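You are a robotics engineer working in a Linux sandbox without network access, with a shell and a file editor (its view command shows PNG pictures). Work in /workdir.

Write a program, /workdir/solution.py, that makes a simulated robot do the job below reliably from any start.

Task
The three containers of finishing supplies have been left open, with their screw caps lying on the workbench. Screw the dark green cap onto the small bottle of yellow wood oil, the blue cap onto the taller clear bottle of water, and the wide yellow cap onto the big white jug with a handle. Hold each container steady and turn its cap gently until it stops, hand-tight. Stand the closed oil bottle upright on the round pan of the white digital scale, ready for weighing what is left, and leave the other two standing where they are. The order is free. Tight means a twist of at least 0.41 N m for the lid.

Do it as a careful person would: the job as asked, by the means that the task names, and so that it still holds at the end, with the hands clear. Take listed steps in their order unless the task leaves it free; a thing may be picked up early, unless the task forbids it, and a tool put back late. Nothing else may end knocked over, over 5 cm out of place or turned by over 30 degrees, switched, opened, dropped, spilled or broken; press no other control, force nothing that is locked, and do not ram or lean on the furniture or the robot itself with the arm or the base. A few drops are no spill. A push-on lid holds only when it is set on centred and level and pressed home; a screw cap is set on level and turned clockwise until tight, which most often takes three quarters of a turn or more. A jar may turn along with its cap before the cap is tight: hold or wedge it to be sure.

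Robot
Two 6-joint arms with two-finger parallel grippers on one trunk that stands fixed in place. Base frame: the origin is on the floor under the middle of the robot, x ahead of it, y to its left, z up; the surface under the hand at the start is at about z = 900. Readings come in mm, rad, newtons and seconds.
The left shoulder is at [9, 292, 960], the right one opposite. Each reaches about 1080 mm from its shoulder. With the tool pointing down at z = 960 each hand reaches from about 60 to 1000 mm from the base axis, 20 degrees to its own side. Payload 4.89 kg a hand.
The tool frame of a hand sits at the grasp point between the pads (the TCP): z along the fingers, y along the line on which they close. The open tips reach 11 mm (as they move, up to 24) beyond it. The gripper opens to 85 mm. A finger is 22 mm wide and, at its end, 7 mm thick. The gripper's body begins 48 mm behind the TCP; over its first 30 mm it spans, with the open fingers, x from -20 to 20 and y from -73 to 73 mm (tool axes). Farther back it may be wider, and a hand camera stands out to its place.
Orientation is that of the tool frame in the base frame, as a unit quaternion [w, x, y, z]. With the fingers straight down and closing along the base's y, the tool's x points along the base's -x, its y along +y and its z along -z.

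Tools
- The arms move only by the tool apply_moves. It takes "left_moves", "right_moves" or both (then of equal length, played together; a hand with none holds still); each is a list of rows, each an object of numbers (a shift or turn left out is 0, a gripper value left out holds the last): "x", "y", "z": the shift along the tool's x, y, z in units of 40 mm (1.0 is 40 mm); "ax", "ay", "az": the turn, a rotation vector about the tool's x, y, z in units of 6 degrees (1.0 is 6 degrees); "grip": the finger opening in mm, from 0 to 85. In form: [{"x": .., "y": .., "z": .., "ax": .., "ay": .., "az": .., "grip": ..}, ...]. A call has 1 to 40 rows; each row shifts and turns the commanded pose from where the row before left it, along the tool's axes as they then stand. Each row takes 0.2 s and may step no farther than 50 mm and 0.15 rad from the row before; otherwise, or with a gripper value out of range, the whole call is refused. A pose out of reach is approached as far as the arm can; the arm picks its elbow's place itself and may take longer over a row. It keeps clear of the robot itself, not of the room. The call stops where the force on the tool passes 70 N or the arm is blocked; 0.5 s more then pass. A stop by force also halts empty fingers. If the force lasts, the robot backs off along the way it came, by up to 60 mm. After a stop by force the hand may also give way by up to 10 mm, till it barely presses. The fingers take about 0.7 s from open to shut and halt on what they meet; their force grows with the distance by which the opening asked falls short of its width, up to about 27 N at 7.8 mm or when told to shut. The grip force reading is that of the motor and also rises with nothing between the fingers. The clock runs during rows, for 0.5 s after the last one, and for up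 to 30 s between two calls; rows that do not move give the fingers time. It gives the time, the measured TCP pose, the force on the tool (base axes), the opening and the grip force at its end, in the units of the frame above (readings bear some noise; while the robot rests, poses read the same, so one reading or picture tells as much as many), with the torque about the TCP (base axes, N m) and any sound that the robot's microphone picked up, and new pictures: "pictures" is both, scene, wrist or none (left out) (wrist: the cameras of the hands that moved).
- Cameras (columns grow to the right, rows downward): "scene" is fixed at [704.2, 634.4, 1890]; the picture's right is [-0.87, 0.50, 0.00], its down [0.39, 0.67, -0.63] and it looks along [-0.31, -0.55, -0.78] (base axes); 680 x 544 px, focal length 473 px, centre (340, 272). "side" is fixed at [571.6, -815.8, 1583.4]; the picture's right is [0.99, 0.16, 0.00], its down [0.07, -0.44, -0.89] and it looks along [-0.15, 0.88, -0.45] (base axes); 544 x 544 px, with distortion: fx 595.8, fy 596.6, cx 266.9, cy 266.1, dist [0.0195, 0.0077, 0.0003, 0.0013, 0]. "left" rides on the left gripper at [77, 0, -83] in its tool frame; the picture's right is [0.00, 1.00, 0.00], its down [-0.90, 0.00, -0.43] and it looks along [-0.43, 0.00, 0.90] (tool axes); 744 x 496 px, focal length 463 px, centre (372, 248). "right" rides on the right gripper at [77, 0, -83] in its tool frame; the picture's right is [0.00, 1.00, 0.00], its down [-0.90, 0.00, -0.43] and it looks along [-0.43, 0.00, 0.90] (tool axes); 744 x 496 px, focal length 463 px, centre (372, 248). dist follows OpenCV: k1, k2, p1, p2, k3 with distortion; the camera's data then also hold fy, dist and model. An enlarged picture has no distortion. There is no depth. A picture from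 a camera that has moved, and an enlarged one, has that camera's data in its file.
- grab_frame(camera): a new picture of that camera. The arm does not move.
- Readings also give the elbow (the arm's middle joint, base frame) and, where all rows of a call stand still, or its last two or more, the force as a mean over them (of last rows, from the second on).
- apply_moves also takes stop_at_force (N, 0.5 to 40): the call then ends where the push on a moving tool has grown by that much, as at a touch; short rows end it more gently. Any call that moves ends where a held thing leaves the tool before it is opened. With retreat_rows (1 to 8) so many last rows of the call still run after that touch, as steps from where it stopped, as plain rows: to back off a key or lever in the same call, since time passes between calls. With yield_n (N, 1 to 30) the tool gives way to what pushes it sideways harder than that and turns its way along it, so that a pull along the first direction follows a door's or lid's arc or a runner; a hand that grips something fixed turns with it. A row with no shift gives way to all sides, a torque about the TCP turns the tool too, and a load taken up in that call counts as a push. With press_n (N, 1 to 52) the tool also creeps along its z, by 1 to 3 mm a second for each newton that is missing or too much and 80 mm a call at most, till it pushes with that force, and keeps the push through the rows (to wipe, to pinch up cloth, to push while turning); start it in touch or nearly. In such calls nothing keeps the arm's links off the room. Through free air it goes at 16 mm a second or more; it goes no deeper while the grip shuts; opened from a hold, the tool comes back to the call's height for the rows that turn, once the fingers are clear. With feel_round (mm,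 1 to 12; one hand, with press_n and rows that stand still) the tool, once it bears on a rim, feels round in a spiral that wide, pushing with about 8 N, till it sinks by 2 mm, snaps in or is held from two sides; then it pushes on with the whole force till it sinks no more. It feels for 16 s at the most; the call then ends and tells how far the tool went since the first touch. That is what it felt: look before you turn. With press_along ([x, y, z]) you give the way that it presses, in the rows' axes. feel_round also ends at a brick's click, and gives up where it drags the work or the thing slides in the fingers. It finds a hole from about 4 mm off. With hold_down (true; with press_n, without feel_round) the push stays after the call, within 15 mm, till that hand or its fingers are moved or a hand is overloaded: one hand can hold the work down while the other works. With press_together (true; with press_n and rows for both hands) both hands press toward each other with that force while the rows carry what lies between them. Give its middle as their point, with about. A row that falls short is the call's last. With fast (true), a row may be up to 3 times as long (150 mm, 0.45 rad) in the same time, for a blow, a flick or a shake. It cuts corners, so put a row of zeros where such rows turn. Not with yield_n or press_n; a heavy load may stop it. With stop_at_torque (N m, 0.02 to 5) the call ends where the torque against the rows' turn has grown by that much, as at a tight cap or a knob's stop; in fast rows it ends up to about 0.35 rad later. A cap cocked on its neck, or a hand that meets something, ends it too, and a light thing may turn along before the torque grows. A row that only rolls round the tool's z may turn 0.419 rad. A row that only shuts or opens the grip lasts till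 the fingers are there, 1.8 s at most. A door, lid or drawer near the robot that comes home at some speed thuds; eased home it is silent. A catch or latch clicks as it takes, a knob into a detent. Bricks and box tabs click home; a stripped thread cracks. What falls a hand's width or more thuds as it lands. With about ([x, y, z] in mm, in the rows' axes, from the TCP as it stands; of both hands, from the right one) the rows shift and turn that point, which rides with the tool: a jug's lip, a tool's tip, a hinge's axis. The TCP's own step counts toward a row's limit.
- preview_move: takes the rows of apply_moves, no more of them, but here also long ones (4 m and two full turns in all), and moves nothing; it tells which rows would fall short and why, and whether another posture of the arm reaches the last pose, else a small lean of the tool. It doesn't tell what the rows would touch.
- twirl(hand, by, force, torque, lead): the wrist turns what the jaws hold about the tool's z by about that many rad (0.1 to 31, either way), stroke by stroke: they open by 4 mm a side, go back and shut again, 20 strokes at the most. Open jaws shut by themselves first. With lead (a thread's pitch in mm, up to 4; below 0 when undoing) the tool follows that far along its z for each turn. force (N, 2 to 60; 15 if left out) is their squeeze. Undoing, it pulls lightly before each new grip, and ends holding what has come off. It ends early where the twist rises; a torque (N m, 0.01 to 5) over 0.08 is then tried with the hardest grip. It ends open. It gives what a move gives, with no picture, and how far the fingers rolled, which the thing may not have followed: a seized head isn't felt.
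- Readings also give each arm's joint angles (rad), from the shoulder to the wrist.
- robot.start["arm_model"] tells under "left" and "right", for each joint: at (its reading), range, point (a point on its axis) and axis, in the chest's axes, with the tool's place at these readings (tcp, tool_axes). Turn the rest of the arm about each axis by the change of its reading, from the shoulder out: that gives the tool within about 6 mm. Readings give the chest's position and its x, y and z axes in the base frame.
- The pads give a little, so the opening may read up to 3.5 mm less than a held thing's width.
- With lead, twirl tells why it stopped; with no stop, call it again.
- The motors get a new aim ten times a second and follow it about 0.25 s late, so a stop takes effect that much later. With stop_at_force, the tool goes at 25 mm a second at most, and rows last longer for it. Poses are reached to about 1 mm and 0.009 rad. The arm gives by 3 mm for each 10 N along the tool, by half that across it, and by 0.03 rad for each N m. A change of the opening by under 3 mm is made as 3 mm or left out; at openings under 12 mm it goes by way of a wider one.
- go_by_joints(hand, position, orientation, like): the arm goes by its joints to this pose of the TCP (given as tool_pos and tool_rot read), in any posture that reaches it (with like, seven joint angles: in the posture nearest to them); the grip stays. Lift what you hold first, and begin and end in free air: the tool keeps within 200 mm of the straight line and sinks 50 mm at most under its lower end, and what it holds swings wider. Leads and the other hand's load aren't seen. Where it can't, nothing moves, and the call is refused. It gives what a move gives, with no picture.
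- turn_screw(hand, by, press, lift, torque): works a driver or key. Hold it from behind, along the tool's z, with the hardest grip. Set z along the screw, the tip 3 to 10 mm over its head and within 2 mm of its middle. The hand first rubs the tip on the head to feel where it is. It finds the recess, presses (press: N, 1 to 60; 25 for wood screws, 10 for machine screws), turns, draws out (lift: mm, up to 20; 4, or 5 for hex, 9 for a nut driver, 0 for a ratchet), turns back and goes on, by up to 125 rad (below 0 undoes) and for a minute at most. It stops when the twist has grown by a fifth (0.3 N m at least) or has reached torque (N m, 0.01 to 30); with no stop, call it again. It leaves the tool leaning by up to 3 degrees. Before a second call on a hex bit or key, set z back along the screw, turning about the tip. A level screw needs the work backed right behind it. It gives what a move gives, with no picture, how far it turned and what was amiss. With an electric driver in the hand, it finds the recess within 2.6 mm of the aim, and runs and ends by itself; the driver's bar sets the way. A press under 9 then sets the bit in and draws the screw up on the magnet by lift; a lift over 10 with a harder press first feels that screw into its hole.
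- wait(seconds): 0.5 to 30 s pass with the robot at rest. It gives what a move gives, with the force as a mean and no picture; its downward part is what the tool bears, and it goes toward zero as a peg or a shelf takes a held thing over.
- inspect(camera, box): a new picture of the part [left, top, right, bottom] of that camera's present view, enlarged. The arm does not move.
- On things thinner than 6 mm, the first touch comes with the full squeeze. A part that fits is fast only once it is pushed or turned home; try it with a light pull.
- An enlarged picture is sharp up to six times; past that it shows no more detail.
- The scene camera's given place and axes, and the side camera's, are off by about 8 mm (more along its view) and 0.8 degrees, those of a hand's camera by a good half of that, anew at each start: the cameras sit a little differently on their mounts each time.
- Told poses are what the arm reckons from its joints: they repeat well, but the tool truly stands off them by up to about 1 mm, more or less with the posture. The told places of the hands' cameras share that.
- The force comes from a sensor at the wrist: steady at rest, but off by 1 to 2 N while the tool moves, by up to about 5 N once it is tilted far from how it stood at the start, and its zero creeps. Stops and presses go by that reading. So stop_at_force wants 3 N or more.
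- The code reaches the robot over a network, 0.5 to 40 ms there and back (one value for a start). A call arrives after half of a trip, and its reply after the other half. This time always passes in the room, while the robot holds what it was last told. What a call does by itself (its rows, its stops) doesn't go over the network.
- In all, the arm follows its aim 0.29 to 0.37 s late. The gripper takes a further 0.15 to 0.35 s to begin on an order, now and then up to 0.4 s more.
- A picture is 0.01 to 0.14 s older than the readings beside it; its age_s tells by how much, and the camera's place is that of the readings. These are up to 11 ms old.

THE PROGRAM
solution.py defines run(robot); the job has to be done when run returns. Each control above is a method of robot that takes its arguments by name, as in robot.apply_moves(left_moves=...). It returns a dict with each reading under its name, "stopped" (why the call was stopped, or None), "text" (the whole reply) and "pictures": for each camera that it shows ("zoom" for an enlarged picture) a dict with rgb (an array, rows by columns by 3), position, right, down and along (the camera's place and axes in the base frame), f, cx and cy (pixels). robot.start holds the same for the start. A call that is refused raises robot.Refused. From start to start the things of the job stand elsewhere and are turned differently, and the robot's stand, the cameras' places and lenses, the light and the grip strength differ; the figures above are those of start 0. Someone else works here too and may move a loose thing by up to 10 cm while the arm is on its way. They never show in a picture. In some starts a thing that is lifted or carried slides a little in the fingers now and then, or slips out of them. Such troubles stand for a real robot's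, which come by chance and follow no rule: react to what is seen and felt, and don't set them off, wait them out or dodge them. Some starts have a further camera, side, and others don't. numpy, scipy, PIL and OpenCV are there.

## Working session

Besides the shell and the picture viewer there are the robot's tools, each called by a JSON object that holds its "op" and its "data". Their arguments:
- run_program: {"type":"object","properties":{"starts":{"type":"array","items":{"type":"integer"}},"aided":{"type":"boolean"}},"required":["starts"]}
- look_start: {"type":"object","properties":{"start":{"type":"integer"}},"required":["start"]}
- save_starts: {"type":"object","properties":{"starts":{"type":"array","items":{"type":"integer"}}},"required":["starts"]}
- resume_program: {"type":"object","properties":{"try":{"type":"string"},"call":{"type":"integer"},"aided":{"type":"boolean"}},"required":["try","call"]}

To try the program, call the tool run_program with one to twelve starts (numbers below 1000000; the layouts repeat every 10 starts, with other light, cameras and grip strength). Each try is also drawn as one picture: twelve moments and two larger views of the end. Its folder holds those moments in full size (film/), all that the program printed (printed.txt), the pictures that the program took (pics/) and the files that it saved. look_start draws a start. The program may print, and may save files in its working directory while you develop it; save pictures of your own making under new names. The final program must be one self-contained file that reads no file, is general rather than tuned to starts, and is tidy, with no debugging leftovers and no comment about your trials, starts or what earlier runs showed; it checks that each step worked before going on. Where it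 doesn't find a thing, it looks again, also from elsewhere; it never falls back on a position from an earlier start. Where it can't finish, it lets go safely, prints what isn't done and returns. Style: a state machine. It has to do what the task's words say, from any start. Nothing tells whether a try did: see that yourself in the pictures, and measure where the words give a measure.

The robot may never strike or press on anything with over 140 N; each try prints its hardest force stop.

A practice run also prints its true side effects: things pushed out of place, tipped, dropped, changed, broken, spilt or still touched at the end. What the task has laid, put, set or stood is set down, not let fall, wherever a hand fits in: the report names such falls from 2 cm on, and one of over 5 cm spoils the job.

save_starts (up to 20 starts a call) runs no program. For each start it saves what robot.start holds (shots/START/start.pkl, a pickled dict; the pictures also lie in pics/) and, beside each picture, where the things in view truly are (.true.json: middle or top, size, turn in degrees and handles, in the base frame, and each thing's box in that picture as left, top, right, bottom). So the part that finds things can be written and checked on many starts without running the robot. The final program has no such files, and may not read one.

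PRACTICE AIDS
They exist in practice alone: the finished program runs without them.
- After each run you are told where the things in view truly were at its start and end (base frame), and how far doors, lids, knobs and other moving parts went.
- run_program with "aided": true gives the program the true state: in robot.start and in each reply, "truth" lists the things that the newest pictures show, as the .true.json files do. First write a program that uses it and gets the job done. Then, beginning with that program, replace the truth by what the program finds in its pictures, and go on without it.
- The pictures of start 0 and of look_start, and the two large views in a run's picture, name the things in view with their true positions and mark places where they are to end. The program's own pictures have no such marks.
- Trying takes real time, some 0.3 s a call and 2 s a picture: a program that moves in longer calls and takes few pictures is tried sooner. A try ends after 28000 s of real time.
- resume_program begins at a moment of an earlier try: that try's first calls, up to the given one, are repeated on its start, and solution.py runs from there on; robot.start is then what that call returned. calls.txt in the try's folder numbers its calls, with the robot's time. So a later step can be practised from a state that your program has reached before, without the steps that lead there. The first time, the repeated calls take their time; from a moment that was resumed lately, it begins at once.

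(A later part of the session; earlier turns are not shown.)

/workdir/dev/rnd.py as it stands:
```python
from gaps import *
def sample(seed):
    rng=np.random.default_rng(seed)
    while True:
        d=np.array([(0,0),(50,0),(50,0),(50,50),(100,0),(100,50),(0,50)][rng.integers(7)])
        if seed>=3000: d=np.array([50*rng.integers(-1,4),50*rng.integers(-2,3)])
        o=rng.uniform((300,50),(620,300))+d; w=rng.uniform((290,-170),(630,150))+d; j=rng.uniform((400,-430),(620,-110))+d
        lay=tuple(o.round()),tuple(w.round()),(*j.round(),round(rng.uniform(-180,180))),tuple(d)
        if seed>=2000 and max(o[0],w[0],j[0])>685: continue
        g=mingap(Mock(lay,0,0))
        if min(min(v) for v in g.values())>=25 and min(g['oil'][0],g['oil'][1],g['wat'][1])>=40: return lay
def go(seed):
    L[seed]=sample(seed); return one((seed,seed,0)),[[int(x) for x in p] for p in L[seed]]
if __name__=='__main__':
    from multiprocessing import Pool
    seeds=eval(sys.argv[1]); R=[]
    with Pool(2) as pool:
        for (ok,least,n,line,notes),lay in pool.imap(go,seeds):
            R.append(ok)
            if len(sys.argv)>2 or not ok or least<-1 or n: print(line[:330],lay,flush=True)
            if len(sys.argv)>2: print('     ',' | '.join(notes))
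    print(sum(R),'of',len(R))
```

```bash
sed -n 800,1230p /workdir/solution.py
```

```text
            if best > 0.6 and 0 < min(i, j) and max(i, j) < 2 * reach:
                shift = [i - reach + summit(likeness[j, i - 1:i + 2]), j - reach + summit(likeness[j - 1:j + 2, i]), 0]
                spot = np.array([*corner + [column, row], BENCH])
                pairs.append((spot, spot + shift))
        if pairs:
            here, there = np.swapaxes(pairs, 0, 1)
            matches.append((first, first.pixels(here), second, second.pixels(there)))
    return matches


def summit(values):
    """Where a parabola through three values peaks, from the middle one."""
    return 0.5 * (values[0] - values[2]) / min(values[0] - 2 * values[1] + values[2], -1e-9)


def fit_mount(views):
    """The mount with which these views agree about the bench's grain, and the number of spots that bear it out."""
    usual = np.array([4.0, 4.0, 4.0, 0.008, 0.008, 0.008])

    def misfit(scaled):
        for view in views:
            view.remount(scaled * usual)
        gaps = [(first.on_level(here, BENCH) - second.on_level(there, BENCH))[:, :2].ravel()
                * 500 / (max(first.told[0][2], second.told[0][2]) - BENCH) for first, here, second, there in matches]
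        return np.concatenate([*gaps, 0.3 * scaled])

    scaled = np.zeros(6)
    for tolerances in ((3.0, 1.0), (0.4,)):
        matches = wood_matches(views)
        for tolerance in tolerances:
            scaled = least_squares(misfit, scaled, loss="cauchy", f_scale=tolerance).x
        gaps = np.hypot(*misfit(scaled)[:-6].reshape(-1, 2).T)
    return scaled * usual, int(np.sum(gaps < 1.0))


# ---------------------------------------------------------------- finding things

@dataclass
class Colour:
    weights: tuple   # of the logarithms of red, green and blue, for a shade in which it stands out
    contrast: float  # by how much it usually does so
    sure: float      # a match this good counts anywhere; half as good, only where the thing was last seen
    low: tuple       # its least and greatest tint
    high: tuple


COLOURS = {
    "green": Colour((-1.5, 1.0, 0.0), 0.35, 0.85, (0.13, -0.15, -9), (0.9, 0.65, 0.3)),
    "green ring": Colour((-1.4, 1.6, -0.35), 0.22, 0.55, (0.04, -0.15, -9), (0.9, 0.6, 0.3)),
    "blue": Colour((-1.25, 0.0, 1.0), 0.45, 0.87, (-0.4, 0.48, -9), (0.4, 9, 9)),
    "blue ring": Colour((-1.25, 0.0, 1.0), 0.45, 0.65, (-0.4, 0.48, -9), (0.4, 9, 9)),
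    "yellow": Colour((0.8, 0.8, -0.8), 0.35, 0.85, (-0.15, -9, -9), (9, 0.25, 9)),
    "dark": Colour((-1 / 3, -1 / 3, -1 / 3), 0.6, 0.38, (-0.15, 0.0, -9), (0.2, 0.6, 0.1)),
    "white": Colour((-0.2, 0.0, 0.9), 0.15, 0.5, (-0.15, 0.15, -0.2), (0.2, 0.6, 9)),
}
WORKSPACE = (120, -850), (1100, 850)


def spokes(count):
    angles = np.linspace(0, 2 * np.pi, count, endpoint=False)
    return np.column_stack([np.cos(angles), np.sin(angles), np.zeros(count)])


def candidates(view, image, mark, z, low, high, count=4):
    """The likeliest centres of a mark between two corners, as (about the share of its outline that shows, centre)."""
    rows, columns = image.shape
    corners = view.on_level(np.array([(0, 0), (columns, 0), (0, rows), (columns, rows)]), z)[:, :2]
    low, high = np.maximum(low, corners.min(axis=0)), np.minimum(high, corners.max(axis=0))
    if min(high - low) < 6 or view.place[2] < z + 50:
        return []
    size, margin = (high - low).astype(int), int(mark.radius) + 6
    top, bottom = (view.flat(image, low - margin, size + 2 * margin, z - drop) for drop in (0, mark.wall or 0))
    shares = []
    for spoke in spokes(24):
        def value(level, offset):
            i, j = np.round(margin + (mark.radius + offset) * spoke[:2]).astype(int)
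            return level[j:j + size[1]:2, i:i + size[0]:2]

        if mark.wall is None:
            contrast = 2 * (value(top, 0) - np.maximum(value(top, -4.5), value(top, 4.5)))
        else:
            contrast = value(top, -2.5) - np.fmin(value(top, 2.5), value(bottom, 2.5))
        shares.append(np.nan_to_num(np.clip(contrast / COLOURS[mark.colour].contrast, -0.5, 1)))
    scores, found = np.mean(shares, axis=0), []
    for _ in range(count):
        _, best, _, spot = cv2.minMaxLoc(scores)
        found.append((best, np.array([*low + 2 * np.array(spot), z])))
        cv2.circle(scores, spot, int(mark.radius / 2), -1, -1)
    return found


def refine(view, image, mark, centre):
    """Fits the mark's circle to its edge or ring, where no wall is in front; returns it and the share that fits."""
    directions, offsets = spokes(72), np.linspace(-6, 6, 61)
    for _ in range(3):
        profile = view.sample(image, centre + (mark.radius + offsets[None, :, None]) * directions[:, None])
        if mark.wall is None:
            strength = profile[:, 13:-13] - (profile[:, :-26] + profile[:, 26:]) / 2
            trust = np.ones(len(directions))
        else:
            strength = profile[:, 10:-16] - profile[:, 16:-10]
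            away = (centre - view.place)[:2] / (view.place - centre)[2]
            trust = np.where(directions[:, :2] @ away * mark.wall > -0.8, 1.0, 0.1)
        strength = np.nan_to_num(strength)
        edges = offsets[13:-13][strength.argmax(axis=1)]
        weights = trust * np.clip(strength.max(axis=1) / COLOURS[mark.colour].contrast, 1e-3, 0.5)
        shift = np.zeros(2)
        for tolerance in (2.0, 1.0, 0.6):
            firm = np.sqrt(weights / (1 + ((edges - directions[:, :2] @ shift) / tolerance) ** 2))
            shift = np.linalg.lstsq(directions[:, :2] * firm[:, None], edges * firm, rcond=None)[0]
        centre = centre + [*shift, 0.0]
    slack = 0.8 + 0.7 * np.linalg.norm(centre - view.place) / view.focal
    return centre, np.average((np.abs(edges) < slack) & (weights > 0.2 * trust), weights=trust)


def fit_edges(view, mark, centre):
    """Like refine, but by sharp edges, which show even in shadow or glare. An open neck adds the foot of its far wall."""
    image, rim = view.shade(GREY, 0.5), spokes(72)
    far = rim[(rim[:, :2] @ (centre - view.place)[:2] > 0) & (mark.colour == "dark")]
    edges = np.vstack([mark.radius * rim, mark.radius * far - mark.wall * UP])
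    outward = np.vstack([rim, far]) * max(0.5, 1.2 * np.linalg.norm(centre - view.place) / view.focal)
    for step, count in ((0.6, 18), (0.1, 8)):
        steps = step * np.arange(-count, count + 1)
        trials = centre + np.array(list(itertools.product(steps, steps, [0])))
        narrow, wide = (np.abs(view.sample(image, trials[:, None] + edges + span * outward)
                               - view.sample(image, trials[:, None] + edges - span * outward)) for span in (1, 3))
        shares = np.tanh(np.fmax(narrow - wide / 3, 0) / 0.06).mean(axis=1)
        centre = trials[shares.argmax()]
    return centre, shares.max()


def blobs(view, image, radius, z, count=4):
    """The centres of the spots of about this radius that stand out the most on the level z."""
    low, high = np.array(WORKSPACE)
    level = view.flat(image, low, high - low, z)
    seen = np.isfinite(level).astype(np.float32)
    near, wide = (cv2.GaussianBlur(np.nan_to_num(level), (0, 0), width) / (cv2.GaussianBlur(seen, (0, 0), width) + 1e-6)
                  for width in (0.4 * radius, radius))
    scores, found = (near - wide) * seen, []
    for _ in range(count):
        spot = cv2.minMaxLoc(scores)[3]
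        found.append(np.array([*low + spot, z]))
        cv2.circle(scores, spot, int(2 * radius), -1, -1)
    return found


def fit_outline(view, image, cap, spot, lie):
    """Fits a cap's outline, flat or on its side; returns a score, the share that stands out, its centre and its axis."""
    ring, ways, steps = cap.radius * spokes(32), spokes(72)[:, :2], np.linspace(-1, 1, 9)
    order = slice(None, None, -1 if lie == ON_SIDE else 1)
    rims = np.vstack([ring + side * cap.height / 2 * UP for side in (-1, 1)])[:, order]
    grid = np.array(list(itertools.product(steps, steps, steps if lie == ON_SIDE else [0])))
    centre = view.on_level(view.pixels(spot), BENCH + cap.middle(lie))
    best, scale = np.array([*centre[:2], 0.0]), view.focal / np.linalg.norm(centre - view.place)
    for spread, margin in ((1.0, 3.0), (0.35, 1.5), (0.12, 1.0)):
        trials = best + spread * grid * [0.6 * cap.radius, 0.6 * cap.radius, 1.4]
        centres = np.insert(trials[:, :2], 2, centre[2], axis=1)[:, None]
        turns = Rotation.from_rotvec(trials[:, 2:] * UP).as_matrix().transpose(0, 2, 1)
        middles = view.pixels(centres)
        support = ((view.pixels(centres + rims @ turns) - middles) @ ways.T).max(axis=1)
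        reach = (support[..., None] / np.maximum(ways @ ways.T, 1e-3)).min(axis=1)
        inside, outside = (values_at(image, middles + (reach + side * max(margin * scale, 2))[..., None] * ways)
                           for side in (-1, 1))
        contrast = np.nan_to_num((inside - outside) / COLOURS[cap.top.colour].contrast)
        scores = np.tanh(contrast).mean(axis=1)
        index = scores.argmax()
        best = trials[index]
    return scores[index], np.clip(2 * contrast[index], 0, 1).mean(), centres[index, 0], UP[order] @ turns[index]


def top_way(view, cap, centre, axis):
    """Which way along its axis a cap's top faces. Its open end is darker inside than at the rim."""
    sight = view.place - centre
    near = axis * np.copysign(1, axis @ sight)
    if view.focal * (near @ sight) / (sight @ sight) < 0.35:
        return axis * np.copysign(1, axis @ cap.top_way())
    ring = spokes(48) @ Rotation.align_vectors(near, UP)[0].as_matrix().T
    radii = cap.radius - np.array([1.3, 5.0])
    rim, inside = view.sample(view.shade(GREY), centre + cap.height / 2 * near + radii[:, None, None] * ring)
    return -near if np.nanmedian(rim - inside) > 0.38 else near


def jug_outline():
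    """The edges of the jug's white top and handle, around its neck: points, and the ways out from them."""
    edges = [((u, 58, 205), (0, 1, 0)) for u in range(-54, 16, 10)]
    edges += [((-84, v, 205), (-1, 0, 0)) for v in (5, 15, 25)]
    edges += [((-56 - 28 * np.cos(a), 30 + 28 * np.sin(a), 205), (-np.cos(a), np.sin(a), 0)) for a in (0.4, 0.8, 1.2)]
    edges += [((24, v, z), (1, 0, 0)) for v, z in ((22, 232), (32, 224), (42, 215), (50, 209))]
    edges += [((u, 12, 220), (0, 1, 0)) for u in (34, 42, 50)]
    edges = np.array(edges, float)
    return np.concatenate([edges, edges * [1, -1, 1]]).transpose(1, 0, 2)


def jug_yaw(view, neck):
    """Which way the handle of a jug with its neck at this place points, and about the share of its outline seen."""
    images, (points, outward) = (view.shade(COLOURS["white"].weights), view.shade((-1.5, 0, 1.5))), jug_outline()
    yaws = np.radians(np.arange(-180, 180, 1.0))
    turns = Rotation.from_rotvec(yaws[:, None] * UP).as_matrix().transpose(0, 2, 1)
    shares = []
    for width in (2, 5):
        inside, outside = ((points + side * outward) @ turns + [*neck[:2], BENCH] for side in (-width, width))
        contrast = np.max([view.sample(image, inside) - view.sample(image, outside) for image in images], axis=0)
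        shares.append(np.nan_to_num(np.clip(contrast / (0.06 * width), -0.5, 1)).mean(axis=1))
    best = np.sum(shares, axis=0).argmax()
    return yaws[best], shares[1][best]


def tint(view, mark, centre, wood):
    """How much greener, how much bluer and how much brighter than the bench a mark is."""
    radii = mark.radius * np.array([1.0] if mark.wall is None else [0.4, 0.8])
    points = centre + radii[:, None, None] * spokes(36)
    red, green, blue = [np.nanmedian(view.sample(view.shade(weights), points)) for weights in np.eye(3)] - wood
    return np.array([2 * green - red - blue, blue - red, green])


class Eyes:
    """The two hand cameras."""

    def __init__(self, hands):
        self.hands = hands
        self.mounts = {hand: np.zeros(6) for hand in HANDS}
        self.surveyed = {hand: [self.as_view(hand, hands.reading["pictures"][hand])] for hand in HANDS}
        self.wood = {hand: np.median(view.logs[view.hidden == 0], axis=0) for hand, (view,) in self.surveyed.items()}

    def as_view(self, hand, picture):
        (position, axes), spheres = self.hands.pose(hand), hand_spheres(self.hands.opening(hand))
        return View(hand, picture, self.mounts[hand], (position + spheres[:, :3] @ axes.T, spheres[:, 3]))

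    def view(self, hand):
        return self.as_view(hand, self.hands.grab_frame(hand))

    def calibrate(self, hand, views):
        """Fits the camera's mount to these views and the earlier ones."""
        self.surveyed[hand] += views
        mount, support = fit_mount(self.surveyed[hand])
        if support < 60:
            raise Setback(f"the {hand} camera's pictures don't fit together")
        self.mounts[hand] = mount

    def has_tint(self, view, mark, centre):
        shown, colour = tint(view, mark, centre, self.wood[view.hand]), COLOURS[mark.colour]
        return np.all((shown > colour.low) & (shown < colour.high))

    def confirm(self, thing, view):
        """The exact place and yaw of a thing whose mark shows where it is expected, in whatever light; or None."""
        mark = thing.mark()
        expected = thing.at(mark.height)
        if mark.colour == "dark":
            centre, fit = fit_edges(view, mark, expected)
            yaw = jug_yaw(view, centre)[0]
            return (centre[:2], yaw if abs(wrapped(yaw - thing.yaw)) < 0.2 else thing.yaw) if fit > 0.6 else None
        weights = COLOURS[mark.colour].weights
        shades = view.shade(weights), view.shade(weights - np.mean(weights))  # the second is blind to brightness
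        for image, least in zip(shades, (0.65, 0.35) if mark.wall else (0.2, 0.2)):
            for share, centre in candidates(view, image, mark, expected[2], thing.xy - 5, thing.xy + 5, 1):
                centre, fit = refine(view, image, mark, centre)
                if fit > 0.52 and share * fit > least:
                    return centre[:2], thing.yaw
        centre, fit = fit_edges(view, mark, expected) if mark.wall else (None, 0.0)
        return (centre[:2], thing.yaw) if fit > 0.78 else None

    def locate(self, thing, view):
        """Where a thing stands and how it is turned, or None if the view doesn't show it clearly."""
        mark = thing.mark()
        colour = COLOURS[mark.colour]
        image, found = view.shade(colour.weights), []
        for share, centre in candidates(view, image, mark, thing.foot + mark.height, *WORKSPACE):
            if share < colour.sure / 2:
                break
            if mark.colour == "dark":
                centre, fit = fit_edges(view, mark, centre)
                yaw, outline = jug_yaw(view, centre)
            else:
                centre, fit = refine(view, image, mark, centre)
                yaw, outline = thing.yaw, 1.0
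            expected = thing.xy is not None and np.linalg.norm(centre[:2] - thing.xy) < 10 and abs(wrapped(yaw - thing.yaw)) < 0.2
            match = share * fit * outline * (2 if expected else 1)
            if match > colour.sure and self.has_tint(view, mark, centre):
                found.append((match, centre[:2], yaw))
        return max(found, key=lambda item: item[0])[1:] if found else None

    def locate_fallen(self, cap, view, flat):
        """Place, yaw and lie of a cap that may lie any way up, or None; flat is a place where it seems to lie flat."""
        image, found = view.shade(COLOURS[cap.top.colour].weights), []
        spots = [np.array([*xy, BENCH + cap.height]) for xy in (flat, cap.xy) if xy is not None]
        spots += blobs(view, image, cap.radius, BENCH + cap.radius) if flat is None else []
        for spot, lie in itertools.product(spots, (TOP_UP, ON_SIDE)):
            score, share, centre, axis = fit_outline(view, image, cap, spot, lie)
            if flat is not None or share > 0.78 and self.has_tint(view, replace(cap.top, radius=cap.height / 2), centre):
                found.append((score, centre, axis))
        if not found:
            return None
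        _, centre, axis = max(found, key=lambda item: item[0])
        way = top_way(view, cap, centre, axis)
        lie = round(1 - way[2])
        if lie == ON_SIDE:
            return centre[:2], np.arctan2(way[1], way[0]), lie
        return flat if flat is not None and lie == TOP_UP else centre[:2], cap.yaw, lie
# ---------------------------------------------------------------- moving the hands

class Hands:
    """Turns poses into the robot's rows and keeps its latest readings."""

    def __init__(self, robot, planner):
        self.robot = robot
        self.planner = planner
        self.reading = robot.start
        self.load = {hand: [] for hand in HANDS}

    def pose(self, hand):
        rotation = Rotation.from_quat(np.roll(self.reading[hand + "_tool_rot"], -1))
        return np.array(self.reading[hand + "_tool_pos"], float), rotation.as_matrix()

    def joints(self, hand):
        return np.delete(self.reading[hand + "_joint angles"], 2)

    def opening(self, hand):
        return float(np.clip(self.reading[hand + "_grip_width"], 0, OPEN))

    def force(self, hand):
        return np.array(self.reading[hand + "_wrist_force"])

    def twist(self, hand):
        return self.reading[hand + "_torque"][2]

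    def context(self, hand):
        """What the planner needs to know of this hand's fingers and load, and of the other arm."""
        mate = other(hand)
        return dict(opening=self.opening(hand), load=self.load[hand],
                    partner=self.planner.arms[mate].spheres(self.joints(mate), self.opening(mate), self.load[mate]))

    def play(self, hand, rows, **options):
        """Plays rows; returns why they stopped early, or None."""
        for first in range(0, len(rows), 40):
            self.reading = self.robot.apply_moves(**{hand + "_moves": rows[first:first + 40]}, **options)
            if self.reading["stopped"]:
                return self.reading["stopped"]
        return None

    def follow(self, hand, poses, **options):
        rows, (position, axes) = [], self.pose(hand)
        for next_position, next_axes in poses:
            shift = axes.T @ (next_position - position) / 40
            twist = Rotation.from_matrix(axes.T @ next_axes).as_rotvec(degrees=True) / 6
            rows.append(dict(zip(("x", "y", "z", "ax", "ay", "az"), map(float, [*shift, *twist]))))
            position, axes = next_position, next_axes
        return self.play(hand, rows, **options)

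    def toward(self, hand, pose, step=30.0, **options):
        """A straight move; returns why it stopped early, or None."""
        distance, angle = separation(self.pose(hand), pose)
        count = 2 + int(max(distance / step, angle / 0.13))
        return self.follow(hand, poses_between(self.pose(hand), pose, count)[1:], **options)

    def move(self, hand, pose, step=30.0, within=None, **options):
        """A straight move that has to arrive; with within, it is corrected to that many mm."""
        for _ in range(4):
            stopped = self.toward(hand, pose, step, **options)
            distance, angle = separation(self.pose(hand), pose)
            if stopped or distance > 12 or angle > 0.1:
                raise Setback(f"the {hand} hand did not get through: {stopped or 'it fell short'}")
            if within is None or (distance < within and angle < 0.012):
                return

    def travel(self, hand, pose):
        """Rises until there is room, goes round whatever is in the way and comes straight down to the pose."""
        arm, context = self.planner.arms[hand], self.context(hand)
        if np.any((self.joints(hand) < arm.LOW - 0.3) | (self.joints(hand) > arm.HIGH + 0.3)):
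            raise Setback(f"the {hand} arm is in a posture that is not safe to go on from")
        if np.all(np.less(separation(self.pose(hand), pose), (12, 0.05))):
            return self.move(hand, pose, within=3.0)
        rise, drop = (self.planner.free_height(hand, end, **context) for end in (self.pose(hand), pose))
        entry = raised(pose, drop)
        if self.planner.along(hand, [entry, pose], **context) < 0:
            raise Setback(f"the {hand} hand has no room where it has to go")
        if rise:
            self.move(hand, raised(self.pose(hand), rise), step=20)
        route = self.planner.route(hand, self.joints(hand), arm.joints(*entry), **context)
        if route is None:
            raise Setback(f"no free way for the {hand} arm")
        for start, end in zip(route, route[1:]):
            dense = list(zip(*arm.links(np.linspace(start, end, 21))[:2]))
            distance, angle = 20 * np.max([separation(a, b) for a, b in zip(dense, dense[1:])], axis=0)
            count = 2 + int(max(distance / 36, angle / 0.125, np.abs(end - start).max() / 0.14))
            stopped = self.follow(hand, list(zip(*arm.links(np.linspace(start, end, count)[1:])[:2])))
            if stopped or np.abs(self.joints(hand) - end).max() > 0.2:
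                raise Setback(f"the {hand} arm did not get through: {stopped or 'it fell short'}")
        if drop:
            self.move(hand, entry, within=1.5)
        self.move(hand, pose, step=20, within=1.5)

    def grip(self, hand, opening):
        """Opens or shuts the fingers; returns the opening that they end at."""
        self.play(hand, [{"grip": float(opening)}])
        return self.opening(hand)

    def lower(self, hand, distance):
        """Goes straight down, at most this far; tells whether it touched something."""
        return bool(self.toward(hand, raised(self.pose(hand), -distance), step=2.5, stop_at_force=4))

    def grab_frame(self, hand):
        self.reading = {**self.reading, **self.robot.grab_frame(camera=hand)}
        return self.reading["pictures"][hand]




# ---------------------------------------------------------------- the job

MAX_SETBACKS = 16
MAX_PLANS = 40


class Job:
    """The state machine: each state is a method that returns the next one."""

    def __init__(self, robot):
        self.robot = robot
        self.oil, self.water, self.jug, self.scale = make_things()
        self.containers = (self.oil, self.water, self.jug)
        self.things = [self.scale, *self.containers, *(container.cap for container in self.containers)]
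        self.planner = Planner(robot.start, self.things, self.scale)
        self.hands = Hands(robot, self.planner)
        self.eyes = Eyes(self.hands)
        self.resume = self.survey  # the state from which the job goes on after a setback
        self.container = None      # the one being worked on
        self.capping = None        # the plan for it; None while its cap is only being moved or turned over
        self.turners = HANDS       # the hands that could turn its cap
        self.pick = None           # how its cap is taken
        self.cap_held = False
        self.at_neck = False       # whether the turning hand is down at the container's neck
```

```bash
sed -n 1230,1690p /workdir/solution.py
```

```text
        self.at_neck = False       # whether the turning hand is down at the container's neck
        self.hold = None           # the hold on the container, from the moment that the hand closes in
        self.goal = None           # where the oil bottle is to be stood
        self.climb = []            # the poses that lift it onto the scale
        self.lifted = False        # whether the oil bottle is off the bench
        self.lost = False          # whether something was not where it should be, and has not been looked for since
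        self.setbacks = []
        self.plans = 0

    def run(self):
        state = self.survey
        while state is not None:
            try:
                state = state()
            except (Setback, self.robot.Refused) as trouble:
                print(f"Setback in {state.__name__}: {trouble}")
                self.planner.vary(3 * min(self.setbacks.count(str(trouble)), 3))
                self.setbacks.append(str(trouble))
                if state == self.give_up:
                    break
                state = self.recover if len(self.setbacks) < MAX_SETBACKS + 3 else self.give_up
        for line in self.not_done() or ["Done: all three caps are tight and the oil bottle stands on the scale."]:
            print(line)

    def oil_placed(self):
        return self.oil.foot > BENCH and np.linalg.norm(self.oil.xy - self.scale.xy) < 25

    def not_done(self):
        lines = [f"Not done: the {c.cap.name} is not tight on the {c.name}." for c in self.containers if c.twist < TIGHT]
        return lines + ([] if self.oil_placed() else ["Not done: the oil bottle does not stand on the scale's pan."])

    # ---- looking

    def update(self, thing, view, close=False):
        """Finds a thing in a view; returns how far it is from where it was thought to be, or None."""
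        found = close and self.eyes.confirm(thing, view) or self.eyes.locate(thing, view)
        if isinstance(thing, Cap) and thing.fallen:
            found = self.eyes.locate_fallen(thing, view, found and found[0])
            thing.lie = found[2] if found else thing.lie
        if not found:
            return None
        shift = np.inf if thing.xy is None else np.linalg.norm(found[0] - thing.xy) + 60 * abs(wrapped(found[1] - thing.yaw))
        thing.xy, thing.yaw = found[:2]
        return shift

    def look_at(self, hand, thing):
        """A close look at a thing that should be in view; returns how far it has moved."""
        shift = self.update(thing, self.eyes.view(hand), close=True)
        if shift is None:
            self.lost = True
            raise Setback(f"the {thing.name} is not to be seen")
        return shift

    def view_from(self, hand, pose):
        self.hands.travel(hand, pose)
        return self.eyes.view(hand)

    def watch(self, hand, thing, hold=None):
        """Brings a hand's camera to where it sees a thing well, out of the way of the other hand's hold."""
        context = self.hands.context(hand)
        if hold is not None:
            (centres, radii), (more_centres, more_radii) = context["partner"], self.planner.swept(hold)
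            context["partner"] = np.vstack([centres[0], more_centres]), np.hstack([radii, more_radii])
        pose = self.planner.viewpoint(hand, thing, **context)
        if pose is None:
            raise Setback(f"the {hand} hand can't get a view of the {thing.name}")
        self.hands.travel(hand, pose)

    def rest(self):
        """Parks the hands, the higher one first unless the other arm is in its place."""
        def order(hand):
            room = self.planner.along(hand, [self.planner.rest(hand)], **self.hands.context(hand))
            return room < ROOMY, -self.hands.pose(hand)[0][2]

        for hand in sorted(HANDS, key=order):
            self.hands.travel(hand, self.planner.rest(hand))
            if self.hands.opening(hand) < OPEN - 3 and not self.hands.load[hand]:
                self.hands.grip(hand, OPEN)

    def look_over(self):
        """Finds everything on the bench anew, from as many places as it takes; returns what it did not find."""
        off_bench = [c.cap for c in self.containers if c.closed or self.cap_held and c is self.container]
        search = Search(self.planner, [thing for thing in self.things if thing not in off_bench])
        self.lost = False
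        for _ in range(14):
            hand, pose = search.next_lookout({hand: self.hands.pose(hand) for hand in HANDS})
            self.hands.travel(other(hand), self.planner.rest(other(hand)))
            view = self.view_from(hand, pose)
            search.found([thing for thing in search.wanted() if self.update(thing, view) is not None])
            if not search.wanted():
                break
        self.rest()
        return search.wanted()

    # ---- holding a container

    def ready_hold(self, hold, replan, watcher=None):
        """Brings a hand to the container's side, anew if that is moved meanwhile; the watcher looks, or else that hand."""
        container = self.container
        for _ in range(4):
            if hold is None:
                raise Setback(f"no way to hold the {container.name}")
            along = container.handle if hold.closed else -container.handle
            planned_at, looker = container.spot(along, 0, 0), watcher or hold.hand
            self.watch(looker, container, watcher and hold)
            if self.look_at(looker, container) < 10:
                if abs(self.hands.opening(hold.hand) - hold.opening) > 3:
                    self.hands.grip(hold.hand, hold.opening)
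                self.hands.travel(hold.hand, hold.ready)
                if self.look_at(looker, container) < 7:
                    shift = container.spot(along, 0, 0) - planned_at
                    hold.pose, hold.ready = ((pose[0] + shift, pose[1]) for pose in (hold.pose, hold.ready))
                    return hold
            self.hands.travel(hold.hand, self.planner.rest(hold.hand))
            hold = replan()
        raise Setback(f"the {container.name} does not stay in place")

    def take_hold(self, hold):
        hands, hand = self.hands, hold.hand
        hands.move(hand, hold.ready, within=1.0)
        self.hold = hold
        hands.move(hand, hold.pose, step=5, stop_at_force=6, within=1.2)
        if hold.closed:
            if abs(hands.grip(hand, 0) - hold.closed) > 6:
                raise Setback(f"the fingers missed the {self.container.name}")
            return
        before = hands.force(hand)[2]
        if not hands.lower(hand, 25):
            raise Setback(f"the hand did not meet the {self.container.name}")
        down = [float(part) for part in hands.pose(hand)[1].T @ -UP]
        hands.play(hand, [{}] * 8, press_n=22, press_along=down, hold_down=True)
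        if hands.force(hand)[2] - before < 12:
            raise Setback(f"the hand does not bear on the {self.container.name}")

    def let_go_of_cap(self):
        """Leaves the cap on the neck, or takes it up again if it has not gone on, and makes way for the other hand."""
        hands, hand = self.hands, self.capping.hand
        if not self.cap_held:
            hands.grip(hand, 2 * self.container.cap.radius + 14)
        self.at_neck = False
        hands.move(hand, raised(hands.pose(hand), OFF_NECK), step=15)
        self.watch(hand, self.container, self.hold)

    def let_go_of_container(self):
        hands, hold = self.hands, self.hold
        if hold.closed:
            hands.grip(hold.hand, hold.opening)
        else:
            hands.toward(hold.hand, raised(hands.pose(hold.hand), 15), step=4)
        self.hold = None
        hands.move(hold.hand, hold.retreat(hands.pose(hold.hand)), step=10)

    # ---- states

    def survey(self):
        """Learns how each hand's camera sits on its mount, from high over the bench and from close by."""
        self.rest()
        for hand in HANDS:
            poses = [(self.planner.rest(hand)[0], downward(azimuth)) for azimuth in np.radians((55, -55, 0))]
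            self.eyes.calibrate(hand, [self.view_from(hand, pose) for pose in poses])
        missing = self.look_over()
        if any(thing.xy is None for thing in (self.scale, *self.containers)):
            raise Setback("not found: " + ", ".join(thing.name for thing in missing))
        self.planner.used = [thing.xy for thing in self.things if thing is not self.scale and thing.xy is not None]
        for hand in HANDS:
            poses = self.planner.free_spot(hand, 100, np.radians((-50, 0, 50))) or []
            self.eyes.calibrate(hand, [self.view_from(hand, pose) for pose in poses])
            self.rest()
        self.resume = self.choose
        return self.choose

    def choose(self):
        """Looks the bench over, and picks the next thing that can be done as things now stand."""
        if len(self.setbacks) >= MAX_SETBACKS or self.plans >= MAX_PLANS:
            return None
        missing = self.look_over()
        for container in self.containers:
            self.container = container
            if container in missing or container.cap in missing:
                continue
            if container.twist < TIGHT:
                state = self.plan_capping()
                if state is not None:
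                    return state
            elif container is self.oil and not self.oil_placed() and self.scale not in missing:
                self.plans, self.goal = self.plans + 1, self.planner.pan()
                if self.planner.carrying(container, self.goal):
                    return self.take_bottle
        if self.oil not in missing and not self.oil_placed() and not self.planner.workable(self.oil):
            self.plans, self.container, self.goal = self.plans + 1, self.oil, self.planner.better_place(self.oil)
            if self.goal is not None:
                return self.take_bottle
        for thing in missing:
            self.think_again(thing)
        if self.not_done():
            raise Setback("no way to go on" + "".join(f"; the {thing.name} is not found" for thing in missing))
        return None

    def think_again(self, thing):
        """What isn't found may look otherwise than was thought: tipped over, open or closed, on or off the scale."""
        if isinstance(thing, Cap):
            thing.fallen = True
        elif thing in self.containers and thing.twist < TIGHT:
            thing.closed, thing.cap.fallen = not thing.closed, True
        elif thing is self.oil:
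            thing.foot = BENCH if thing.foot > BENCH else BENCH + self.scale.height

    def plan_capping(self):
        """Plans the hold and the turning, and returns the state to begin with, or None if there is no way."""
        container, cap, planner = self.container, self.container.cap, self.planner
        self.plans += 1
        place, cap.xy = cap.xy, None
        plans = [plan for plan in (planner.capping(container, hand) for hand in HANDS) if plan]
        cap.xy = None if container.closed else place
        if not plans or self.plans > MAX_PLANS:
            return None
        self.turners = [plan.hand for plan in plans]
        if container.closed:
            self.capping = max(plans, key=lambda plan: plan.score)
            return self.steady_container
        direct = [(plan, planner.cap_pick(cap, [plan.hand], UPRIGHT)) for plan in plans if cap.lie == TOP_UP]
        self.capping, self.pick = max((pair for pair in direct if pair[1]), default=(None, None),
                                      key=lambda pair: pair[0].score + pair[1].score)
        if cap.lie != TOP_UP:
            self.pick = planner.cap_pick(cap, HANDS, TIPPING)
        self.pick = self.pick or planner.cap_pick(cap, HANDS, LEANING)
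        return self.pick and self.fetch_cap

    def plan_anew(self):
        self.rest()
        return self.plan_capping() or self.choose

    def fetch_cap(self):
        """Takes the cap off the bench, having seen from above where it lies and which way up."""
        hands, hand, cap = self.hands, self.pick.hand, self.container.cap
        (offset, axes), lie = self.pick.taken, cap.lie

        def short_of_cap(distance):
            return backed((cap.at(0) + offset, axes), distance)

        hands.grip(hand, 2 * cap.radius + 18)
        if self.capping:
            hands.travel(hand, short_of_cap(75))
        else:
            self.watch(hand, cap)
        if self.look_at(hand, cap) > 7 or cap.lie != lie:
            return self.plan_anew
        if not self.capping:
            hands.travel(hand, short_of_cap(75))
        hands.move(hand, short_of_cap(cap.height + 12), step=15, stop_at_force=6)
        if self.capping and self.look_at(hand, cap) > 7:
            return self.plan_anew
        hands.move(hand, short_of_cap(0), step=5, stop_at_force=6, within=0.9)
        if abs(hands.grip(hand, 0) - 2 * cap.radius) > 4:
            hands.grip(hand, 2 * cap.radius + 18)
            raise Setback(f"the fingers missed the {cap.name}")
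        self.cap_held, cap.xy = True, None
        hands.load[hand] = [(*axes.T @ (cap.middle(lie) * UP - offset), cap.radius + 2)]
        hands.move(hand, backed(hands.pose(hand), 75), step=15)
        return self.steady_container if self.capping else self.put_cap_down

    def put_cap_down(self):
        """Lays the cap down in the open, tipped by a quarter turn if that is what it was taken for."""
        hands, hand, cap = self.hands, self.pick.hand, self.container.cap
        context = dict(hands.context(hand), opening=2 * cap.radius + 18, load=())
        place = self.planner.cap_place(cap, self.pick, hands.pose(hand)[0][:2], self.turners, **context)
        if place is None:
            raise Setback(f"no place to put the {cap.name} down")
        pose, laid = place
        hands.travel(hand, backed(raised(pose, 14), 80))
        hands.move(hand, raised(pose, 14), step=15)
        self.check_cap_held()
        hands.lower(hand, 15)
        hands.grip(hand, 2 * cap.radius + 18)
        self.cap_held, hands.load[hand] = False, []
        cap.xy, cap.yaw, cap.lie = laid.xy, laid.yaw, laid.lie
        hands.move(hand, backed(raised(pose, 14), 80), step=15)
        self.rest()
        return self.choose

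    def check_cap_held(self):
        cap = self.container.cap
        if abs(self.hands.opening(self.pick.hand) - 2 * cap.radius) > 4:
            raise Setback(f"the {cap.name} has slipped out")

    def steady_container(self):
        def replan():
            plan = self.planner.capping(self.container, hand)
            self.capping = plan or self.capping
            return plan and plan.hold

        hand = self.capping.hand
        self.take_hold(self.ready_hold(self.capping.hold, replan, hand))
        return self.set_cap if self.cap_held else self.tighten

    def over_neck(self, height=0.0):
        pose = self.planner.over_neck(self.capping.hand, self.container, self.capping.first_roll, height)
        if pose is None:
            raise Setback(f"the neck of the {self.container.name} is out of reach")
        return pose

    def set_cap(self):
        """Lowers the cap over the neck, feeling for it where the cap meets the rim, and lets it sit."""
        hands, hand, container = self.hands, self.capping.hand, self.container
        cap = container.cap
        if self.look_at(hand, container) > 8:
            raise Setback(f"the {container.name} was pushed aside")
        self.check_cap_held()
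        seat = self.over_neck()
        hands.travel(hand, raised(seat, cap.depth + 25))
        self.at_neck = True
        hands.move(hand, raised(seat, cap.depth + 9), step=8, stop_at_force=6)
        if not hands.lower(hand, cap.depth + 20):
            raise Setback(f"the {cap.name} did not meet the neck")
        seated = max(seat[0][2] + 1.5, hands.pose(hand)[0][2] - 0.7 * cap.depth)
        for reach in (5, 8, None):
            self.check_cap_held()
            if hands.pose(hand)[0][2] < seated:
                break
            if reach is None:
                cap.fallen = True
                raise Setback(f"the {cap.name} does not go over the neck")
            hands.play(hand, [{}] * 5, press_n=8, feel_round=reach)
        hands.grip(hand, 2 * cap.radius + 14)
        container.closed, self.cap_held, hands.load[hand] = True, False, []
        hands.move(hand, raised(hands.pose(hand), 28), step=10)
        return self.tighten

    def tighten(self):
        """Centres the fingers on the cap and turns it stroke by stroke, at last in small steps, up to its stop."""
        hands, hand, container, plan = self.hands, self.capping.hand, self.container, self.capping
        cap = container.cap
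        if abs(hands.opening(hand) - 2 * cap.radius - 14) > 3:
            hands.grip(hand, 2 * cap.radius + 14)
        hands.travel(hand, self.over_neck(28))
        self.at_neck = True
        if self.look_at(hand, container) > 8:
            raise Setback(f"the {cap.name} does not sit on the neck")
        start = self.over_neck()
        hands.move(hand, start, step=7, stop_at_force=6, within=0.9)
        firm_turn, peak = 0.0, 0.0
        for _ in range(20):
            zero = hands.twist(hand)
            if abs(hands.grip(hand, 0) - 2 * cap.radius) > 4:
                raise Setback(f"the fingers lost the {cap.name}")
            while (left := np.degrees(plan.last_roll - hands.joints(hand)[5]) * np.sign(plan.last_roll - plan.first_roll)) > 2:
                if peak < FIRM:
                    count = 1 + int(left / 7)
                    stopped = hands.play(hand, [{"az": float(left / count / 6)}] * count, press_n=6, stop_at_torque=FIRM)
                    peak = FIRM if stopped else hands.twist(hand) - zero
                    continue
                step = 2.4 if peak < 0.7 * cap.stop_twist else 1.0
                hands.play(hand, [{"az": step / 6}], press_n=3)
                twist = hands.twist(hand) - zero
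                peak = max(peak, twist)
                firm_turn += step if twist > FIRM else 0.0
                if twist > cap.stop_twist or firm_turn > 45:
                    container.twist = peak
                    return self.let_go
            start = np.array([*start[0][:2], hands.pose(hand)[0][2] + 0.5]), start[1]
            hands.grip(hand, 2 * cap.radius + 14)
            hands.toward(hand, raised(hands.pose(hand), 2))
            hands.move(hand, start, within=1.0)
        raise Setback(f"the {cap.name} does not get tight")

    def let_go(self):
        self.let_go_of_cap()
        self.let_go_of_container()
        self.look_at(self.capping.hand, self.container)
        print(f"The {self.container.cap.name} is on the {self.container.name}, at {self.container.twist:.2f} N m.")
        self.planner.vary(0)
        self.rest()
        return self.choose

    def take_bottle(self):
        plan = functools.partial(self.planner.carrying, self.oil, self.goal)
        self.take_hold(self.ready_hold(plan(), plan))
        return self.carry_bottle

    def bottle_held(self):
        return abs(self.hands.opening(self.hold.hand) - self.hold.closed) < 6

    def carry_bottle(self):
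        """Carries the bottle low over the bench, to its goal or to the scale's side."""
        way = self.planner.carry_way(self.hold, self.oil, self.goal, self.hands.context(self.hold.hand)["partner"])
        if way is None:
            raise Setback("no free way for the oil bottle")
        self.lifted, self.climb = True, way[1][3:]
        for pose in way[1][:3]:
            self.hands.move(self.hold.hand, pose, step=20)
        if not self.bottle_held() or not self.hands.lower(self.hold.hand, self.oil.foot - BENCH + 30):
            raise Setback("the oil bottle has slipped out")
        return self.lift_onto_scale if self.climb else self.stand_bottle

    def lift_onto_scale(self):
        """Knowing from the touch of the bench where the bottle's foot is, lifts it over the pan and lowers it onto that."""
        hands, hand, (beside, over) = self.hands, self.hold.hand, self.climb
        slid = hands.pose(hand)[0][2] - (self.hold.pose[0][2] - self.oil.foot + BENCH)
        hands.move(hand, raised(beside, slid), step=20)
        if (self.update(self.scale, self.eyes.view(hand)) or 0) > 12:
            raise Setback("the scale has moved")
        hands.move(hand, raised(over, slid), step=20)
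        if not self.bottle_held() or not hands.lower(hand, OVER_PAN + 10):
            raise Setback("the oil bottle did not meet the pan")
        return self.stand_bottle

    def stand_bottle(self):
        self.leave_bottle()
        self.rest()
        return self.choose

    def leave_bottle(self):
        """Lets go of the oil bottle, and reckons from the hand's pose where it stands."""
        position, axes = self.hands.pose(self.hold.hand)
        self.oil.xy = (position + axes @ self.hold.pose[1].T @ (self.oil.at(0) - self.hold.pose[0]))[:2]
        self.oil.foot = BENCH + self.scale.height * (np.linalg.norm(self.oil.xy - self.scale.xy) < self.scale.radius)
        self.lifted = False
        self.let_go_of_container()

    def recover(self):
        """Puts down and lets go of whatever is held, and brings the hands clear."""
        hands = self.hands
        if self.cap_held and abs(hands.grip(self.pick.hand, 0) - 2 * self.container.cap.radius) > 4:
            cap, hand = self.container.cap, self.pick.hand
            cap.xy, cap.lie, cap.fallen = hands.pose(hand)[0][:2], TOP_UP, True
            self.cap_held, hands.load[hand] = False, []
        if self.at_neck:
            self.let_go_of_cap()
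        if self.lifted:
            if abs(hands.grip(self.hold.hand, 0) - self.hold.closed) < 6:
                hands.lower(self.hold.hand, self.scale.height + OVER_PAN + 20)
            self.leave_bottle()
        if self.hold:
            self.let_go_of_container()
        if self.cap_held:
            hands.travel(other(self.pick.hand), self.planner.rest(other(self.pick.hand)))
            if self.lost:
                self.look_over()
            return self.put_cap_down
        self.rest()
        return self.resume if len(self.setbacks) < MAX_SETBACKS else None

    def give_up(self):
        """Lowers what is still held right where it is, opens the fingers and draws them back."""
        hands = self.hands
        for hand in HANDS:
            if hands.load[hand] or self.lifted and hand == self.hold.hand:
                hands.lower(hand, hands.pose(hand)[0][2] - BENCH)
            hands.grip(hand, OPEN)
            hands.toward(hand, backed(hands.pose(hand), 70), step=10, stop_at_force=6)
        return None


def run(robot):
    Job(robot).run()
```

```bash
cd /workdir/dev; python -m pyflakes ../solution.py 2>&1 | head; for f in p1_model.py p2_plan.py p3a_view.py p3b_find.py p3c_eyes.py p4_hands.py p5_job.py; do echo "== $f: head:"; head -c 60 $f | cat -A | head -4; echo "   tail:"; tail -n 3 $f | cat -A | cut -c1-60; done; awk '{ if (length($0)>120) n++; if (length($0)>m) m=length($0) } END {print n, m}' ../solution.py
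python - <<'E'
import ast,re,collections
src=open('/workdir/solution.py').read()
t=ast.parse(src)
names=[]
for n in ast.walk(t):
    if isinstance(n,(ast.FunctionDef,ast.ClassDef)): names.append(n.name)
    if isinstance(n,ast.Assign):
        for tg in n.targets:
            for m in ast.walk(tg):
                if isinstance(m,ast.Name) and isinstance(m.ctx,ast.Store): names.append(m.id)
                if isinstance(m,ast.Attribute) and isinstance(m.ctx,ast.Store): names.append(m.attr)
    if isinstance(n,ast.AnnAssign): names.append(n.target.id)
    if isinstance(n,ast.arg): names.append(n.arg)
    if isinstance(n,ast.alias): names.append(n.asname or n.name)
for nm in sorted(set(names)):
    c=len(re.findall(r'\b'+re.escape(nm)+r'\b',src))
    if c<2: print('once',nm)
E
```

```text
python3.13: No module named pyflakes
== p1_model.py: head:
"""Screw the caps onto the oil bottle, the water bottle and    tail:
    return pose[0] - distance * pose[1][:, 2], pose[1]$
$
$
== p2_plan.py: head:
# ----------------------------------------------------------   tail:
        for thing in self.chances:$
            self.chances[thing] *= 1 - sights[thing]$
        return hand, pose$
== p3a_view.py: head:
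$
$
# --------------------------------------------------------   tail:
            scaled = least_squares(misfit, scaled, loss="cau
        gaps = np.hypot(*misfit(scaled)[:-6].reshape(-1, 2).
    return scaled * usual, int(np.sum(gaps < 1.0))$
== p3b_find.py: head:
$
$
# --------------------------------------------------------   tail:
    points = centre + radii[:, None, None] * spokes(36)$
    red, green, blue = [np.nanmedian(view.sample(view.shade(
    return np.array([2 * green - red - blue, blue - red, gre
== p3c_eyes.py: head:
$
$
class Eyes:$
    """The two hand cameras."""$
   tail:
        if lie == ON_SIDE:$
            return centre[:2], np.arctan2(way[1], way[0]), l
        return flat if flat is not None and lie == TOP_UP el
== p4_hands.py: head:
# ----------------------------------------------------------   tail:
        return self.reading["pictures"][hand]$
$
$
== p5_job.py: head:
$
$
# --------------------------------------------------------   tail:
$
def run(robot):$
    Job(robot).run()$
29 132
once TOP_DOWN
```

```bash
cd /workdir/dev; cat shift.py; echo ------; cat dbg.py; echo -----; cat stuck.py | head -50
```

```text
# ---- development only: believe a thing up to 10 cm from where it is, as if it had been moved
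_over = Job.look_over
def _over_shift(self):
    missing = _over(self)
    if self.resume != self.choose:
        return missing
    done = self.__dict__.setdefault('_shifted', set())
    rng = np.random.default_rng(int(self.hands.reading['clock'] * 1000))
    todo = [c for c in self.containers if c.twist < TIGHT or c is self.oil and not self.oil_placed()]
    if not todo:
        return missing
    c = todo[0]; key = c.name, c.twist >= TIGHT
    if key in done or c in missing:
        return missing
    done.add(key)
    t = c if c.twist >= TIGHT or rng.random() < 0.65 else c.cap
    others = [x for x in self.things if x is not t]
    for _ in range(300):
        a = rng.uniform(0, 7); xy = t.xy + rng.uniform(35, 100) * np.array([np.cos(a), np.sin(a)])
        new = replace(t, xy=xy, yaw=t.yaw + rng.uniform(-.3, .3) * (t.name == 'jug'))
        ring = np.array([new.spot(u, v, 10) for u in (-85, 0, 85) for v in (-59, 0, 59)]) if t.name == 'jug' else new.at(10) + t.radius * spokes(12)
        if self.planner.gaps(ring, 0, np.vstack([self.planner.blocks(others), self.planner.back_of_bench()])).min() > 15 and ring[:, 0].min() > 260:
            print('shifted', t.name, (xy - t.xy).round()); t.xy, t.yaw = new.xy, new.yaw
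            break
    return missing
Job.look_over = _over_shift
MAX_SETBACKS = 12
------


# ---- development only
import pickle, sys, time
_LOG = []
_grab = Hands.grab_frame
def _grab_logged(self, hand):
    p = _grab(self, hand)
    f = sys._getframe(1); names = []
    while f and len(names) < 5:
        names.append(f.f_code.co_name); f = f.f_back
    job = _JOB[0]
    ok, png = cv2.imencode('.png', p['rgb'][:, :, ::-1])
    _LOG.append(dict({k: v for k, v in p.items() if k != 'rgb'}, png=png, hand=hand, pose=self.pose(hand), width=self.opening(hand),
                     clock=self.reading['clock'], truth=self.reading.get('truth'), where=names,
                     container=job.container and job.container.name, closed=[c.closed for c in job.containers], twist=[c.twist for c in job.containers], lies=[(c.cap.lie, c.cap.fallen) for c in job.containers],
                     belief={t.name: (None if t.xy is None else t.xy.copy(), t.yaw, t.foot) for t in job.things}))
    return p
Hands.grab_frame = _grab_logged
_play = Hands.play
_TR = []
def _play_logged(self, hand, rows, **o):
    r = _play(self, hand, rows, **o)
    f = sys._getframe(1); names = []
    while f and f.f_code.co_name != 'run':
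        names.append(f.f_code.co_name); f = f.f_back
    l = self.reading
    _TR.append(f"{l['clock']:.1f} {hand[0]} {'<'.join(n for n in names if n not in ('follow','toward'))} n{len(rows)} p{l[hand+'_tool_pos']} q6 {l[hand+'_joint angles'][6]} F{l[hand+'_wrist_force']} T{l[hand+'_torque'][2]} w{l[hand+'_grip_width']}/{l[hand+'_gripper_force']} {(r or '')[:120]} {l.get('sound') or l.get('sounds') or l.get('heard') or ''}")
    extra = [k for k in l if k.split('_')[0] not in ('left', 'right') and k not in ('stopped', 'text', 'clock', 'chest position', 'chest axes', 'truth', 'pictures') and 'joints allow' not in k]
    if extra: _TR[-1] += ' ' + str({k: l[k] for k in extra})
    return r
Hands.play = _play_logged
_JOB = []
_update = Job.update
def _update_logged(self, thing, view, close=False):
    r = _update(self, thing, view, close)
    if _LOG:
        _LOG[-1].setdefault('found', {})[thing.name] = None if r is None else (thing.xy.copy(), thing.yaw, getattr(thing, 'lie', 0))
        _LOG[-1].setdefault('marks', {})[thing.name] = (tuple(vars(thing.mark()).values()), thing.foot)
        _LOG[-1]['mount'] = self.eyes.mounts[view.hand].copy(); _LOG[-1]['wood'] = self.eyes.wood[view.hand].copy()
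    return r
Job.update = _update_logged
MAX_SETBACKS = 8
def run(robot):
    job = Job(robot); _JOB[:] = [job]; _LOG.clear(); _TR.clear()
    t = time.process_time(); t0 = time.time(); _START = robot.start
    try:
        job.run()
    finally:
        print('cpu %.0f s, real %.0f s, %d pictures, %d moves, clock %.0f' % (time.process_time() - t, time.time() - t0, len(_LOG), len(_TR), job.hands.reading['clock']))
        pickle.dump(_LOG, open('log.pkl', 'wb')); open('trace.txt', 'w').write('\n'.join(_TR) + '\n')
-----
from rnd import *
import mock
def go2(seed):
    L[seed]=sample(seed); mock.MAX_SETBACKS=2
    ok,m,t,sb=trial(seed,seed,0); j=m.job; P=j.planner; out=[str([[int(x) for x in p] for p in L[seed]]),str(j.not_done()),str(sb[:1])]
    for c in j.containers:
        if c.twist<TIGHT:
            place,c.cap.xy=c.cap.xy,None
            out.append(f'{c.name}: '+' '.join(f"{h}: reach {P.over_neck(h,c,0,70) is not None} holds(other) {len(P.holds(other(h),c))} plan {P.capping(c,h) is not None};" for h in HANDS))
            c.cap.xy=place; out.append(f'   cap at {place} picks '+str([(h,P.cap_pick(c.cap,[h],UPRIGHT) is not None,P.cap_pick(c.cap,[h],LEANING) is not None) for h in HANDS]))
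    if j.oil.twist and not j.oil_placed():
        for h in HANDS:
            hs=P.holds(h,j.oil); w=[x for x in hs if x.pose[1][2,0]>0 and x.pose[1][2,2]<-.4]; out.append(f'carry {h} holds {len(hs)} watching {len(w)} '+' '.join(desc(x) for x in w[:3]))
    return seed,'\n   '.join(out)
if __name__=='__main__':
    from multiprocessing import Pool
    with Pool(2) as p:
        for s,t in p.imap(go2,eval(sys.argv[1])): print(s,t)
```

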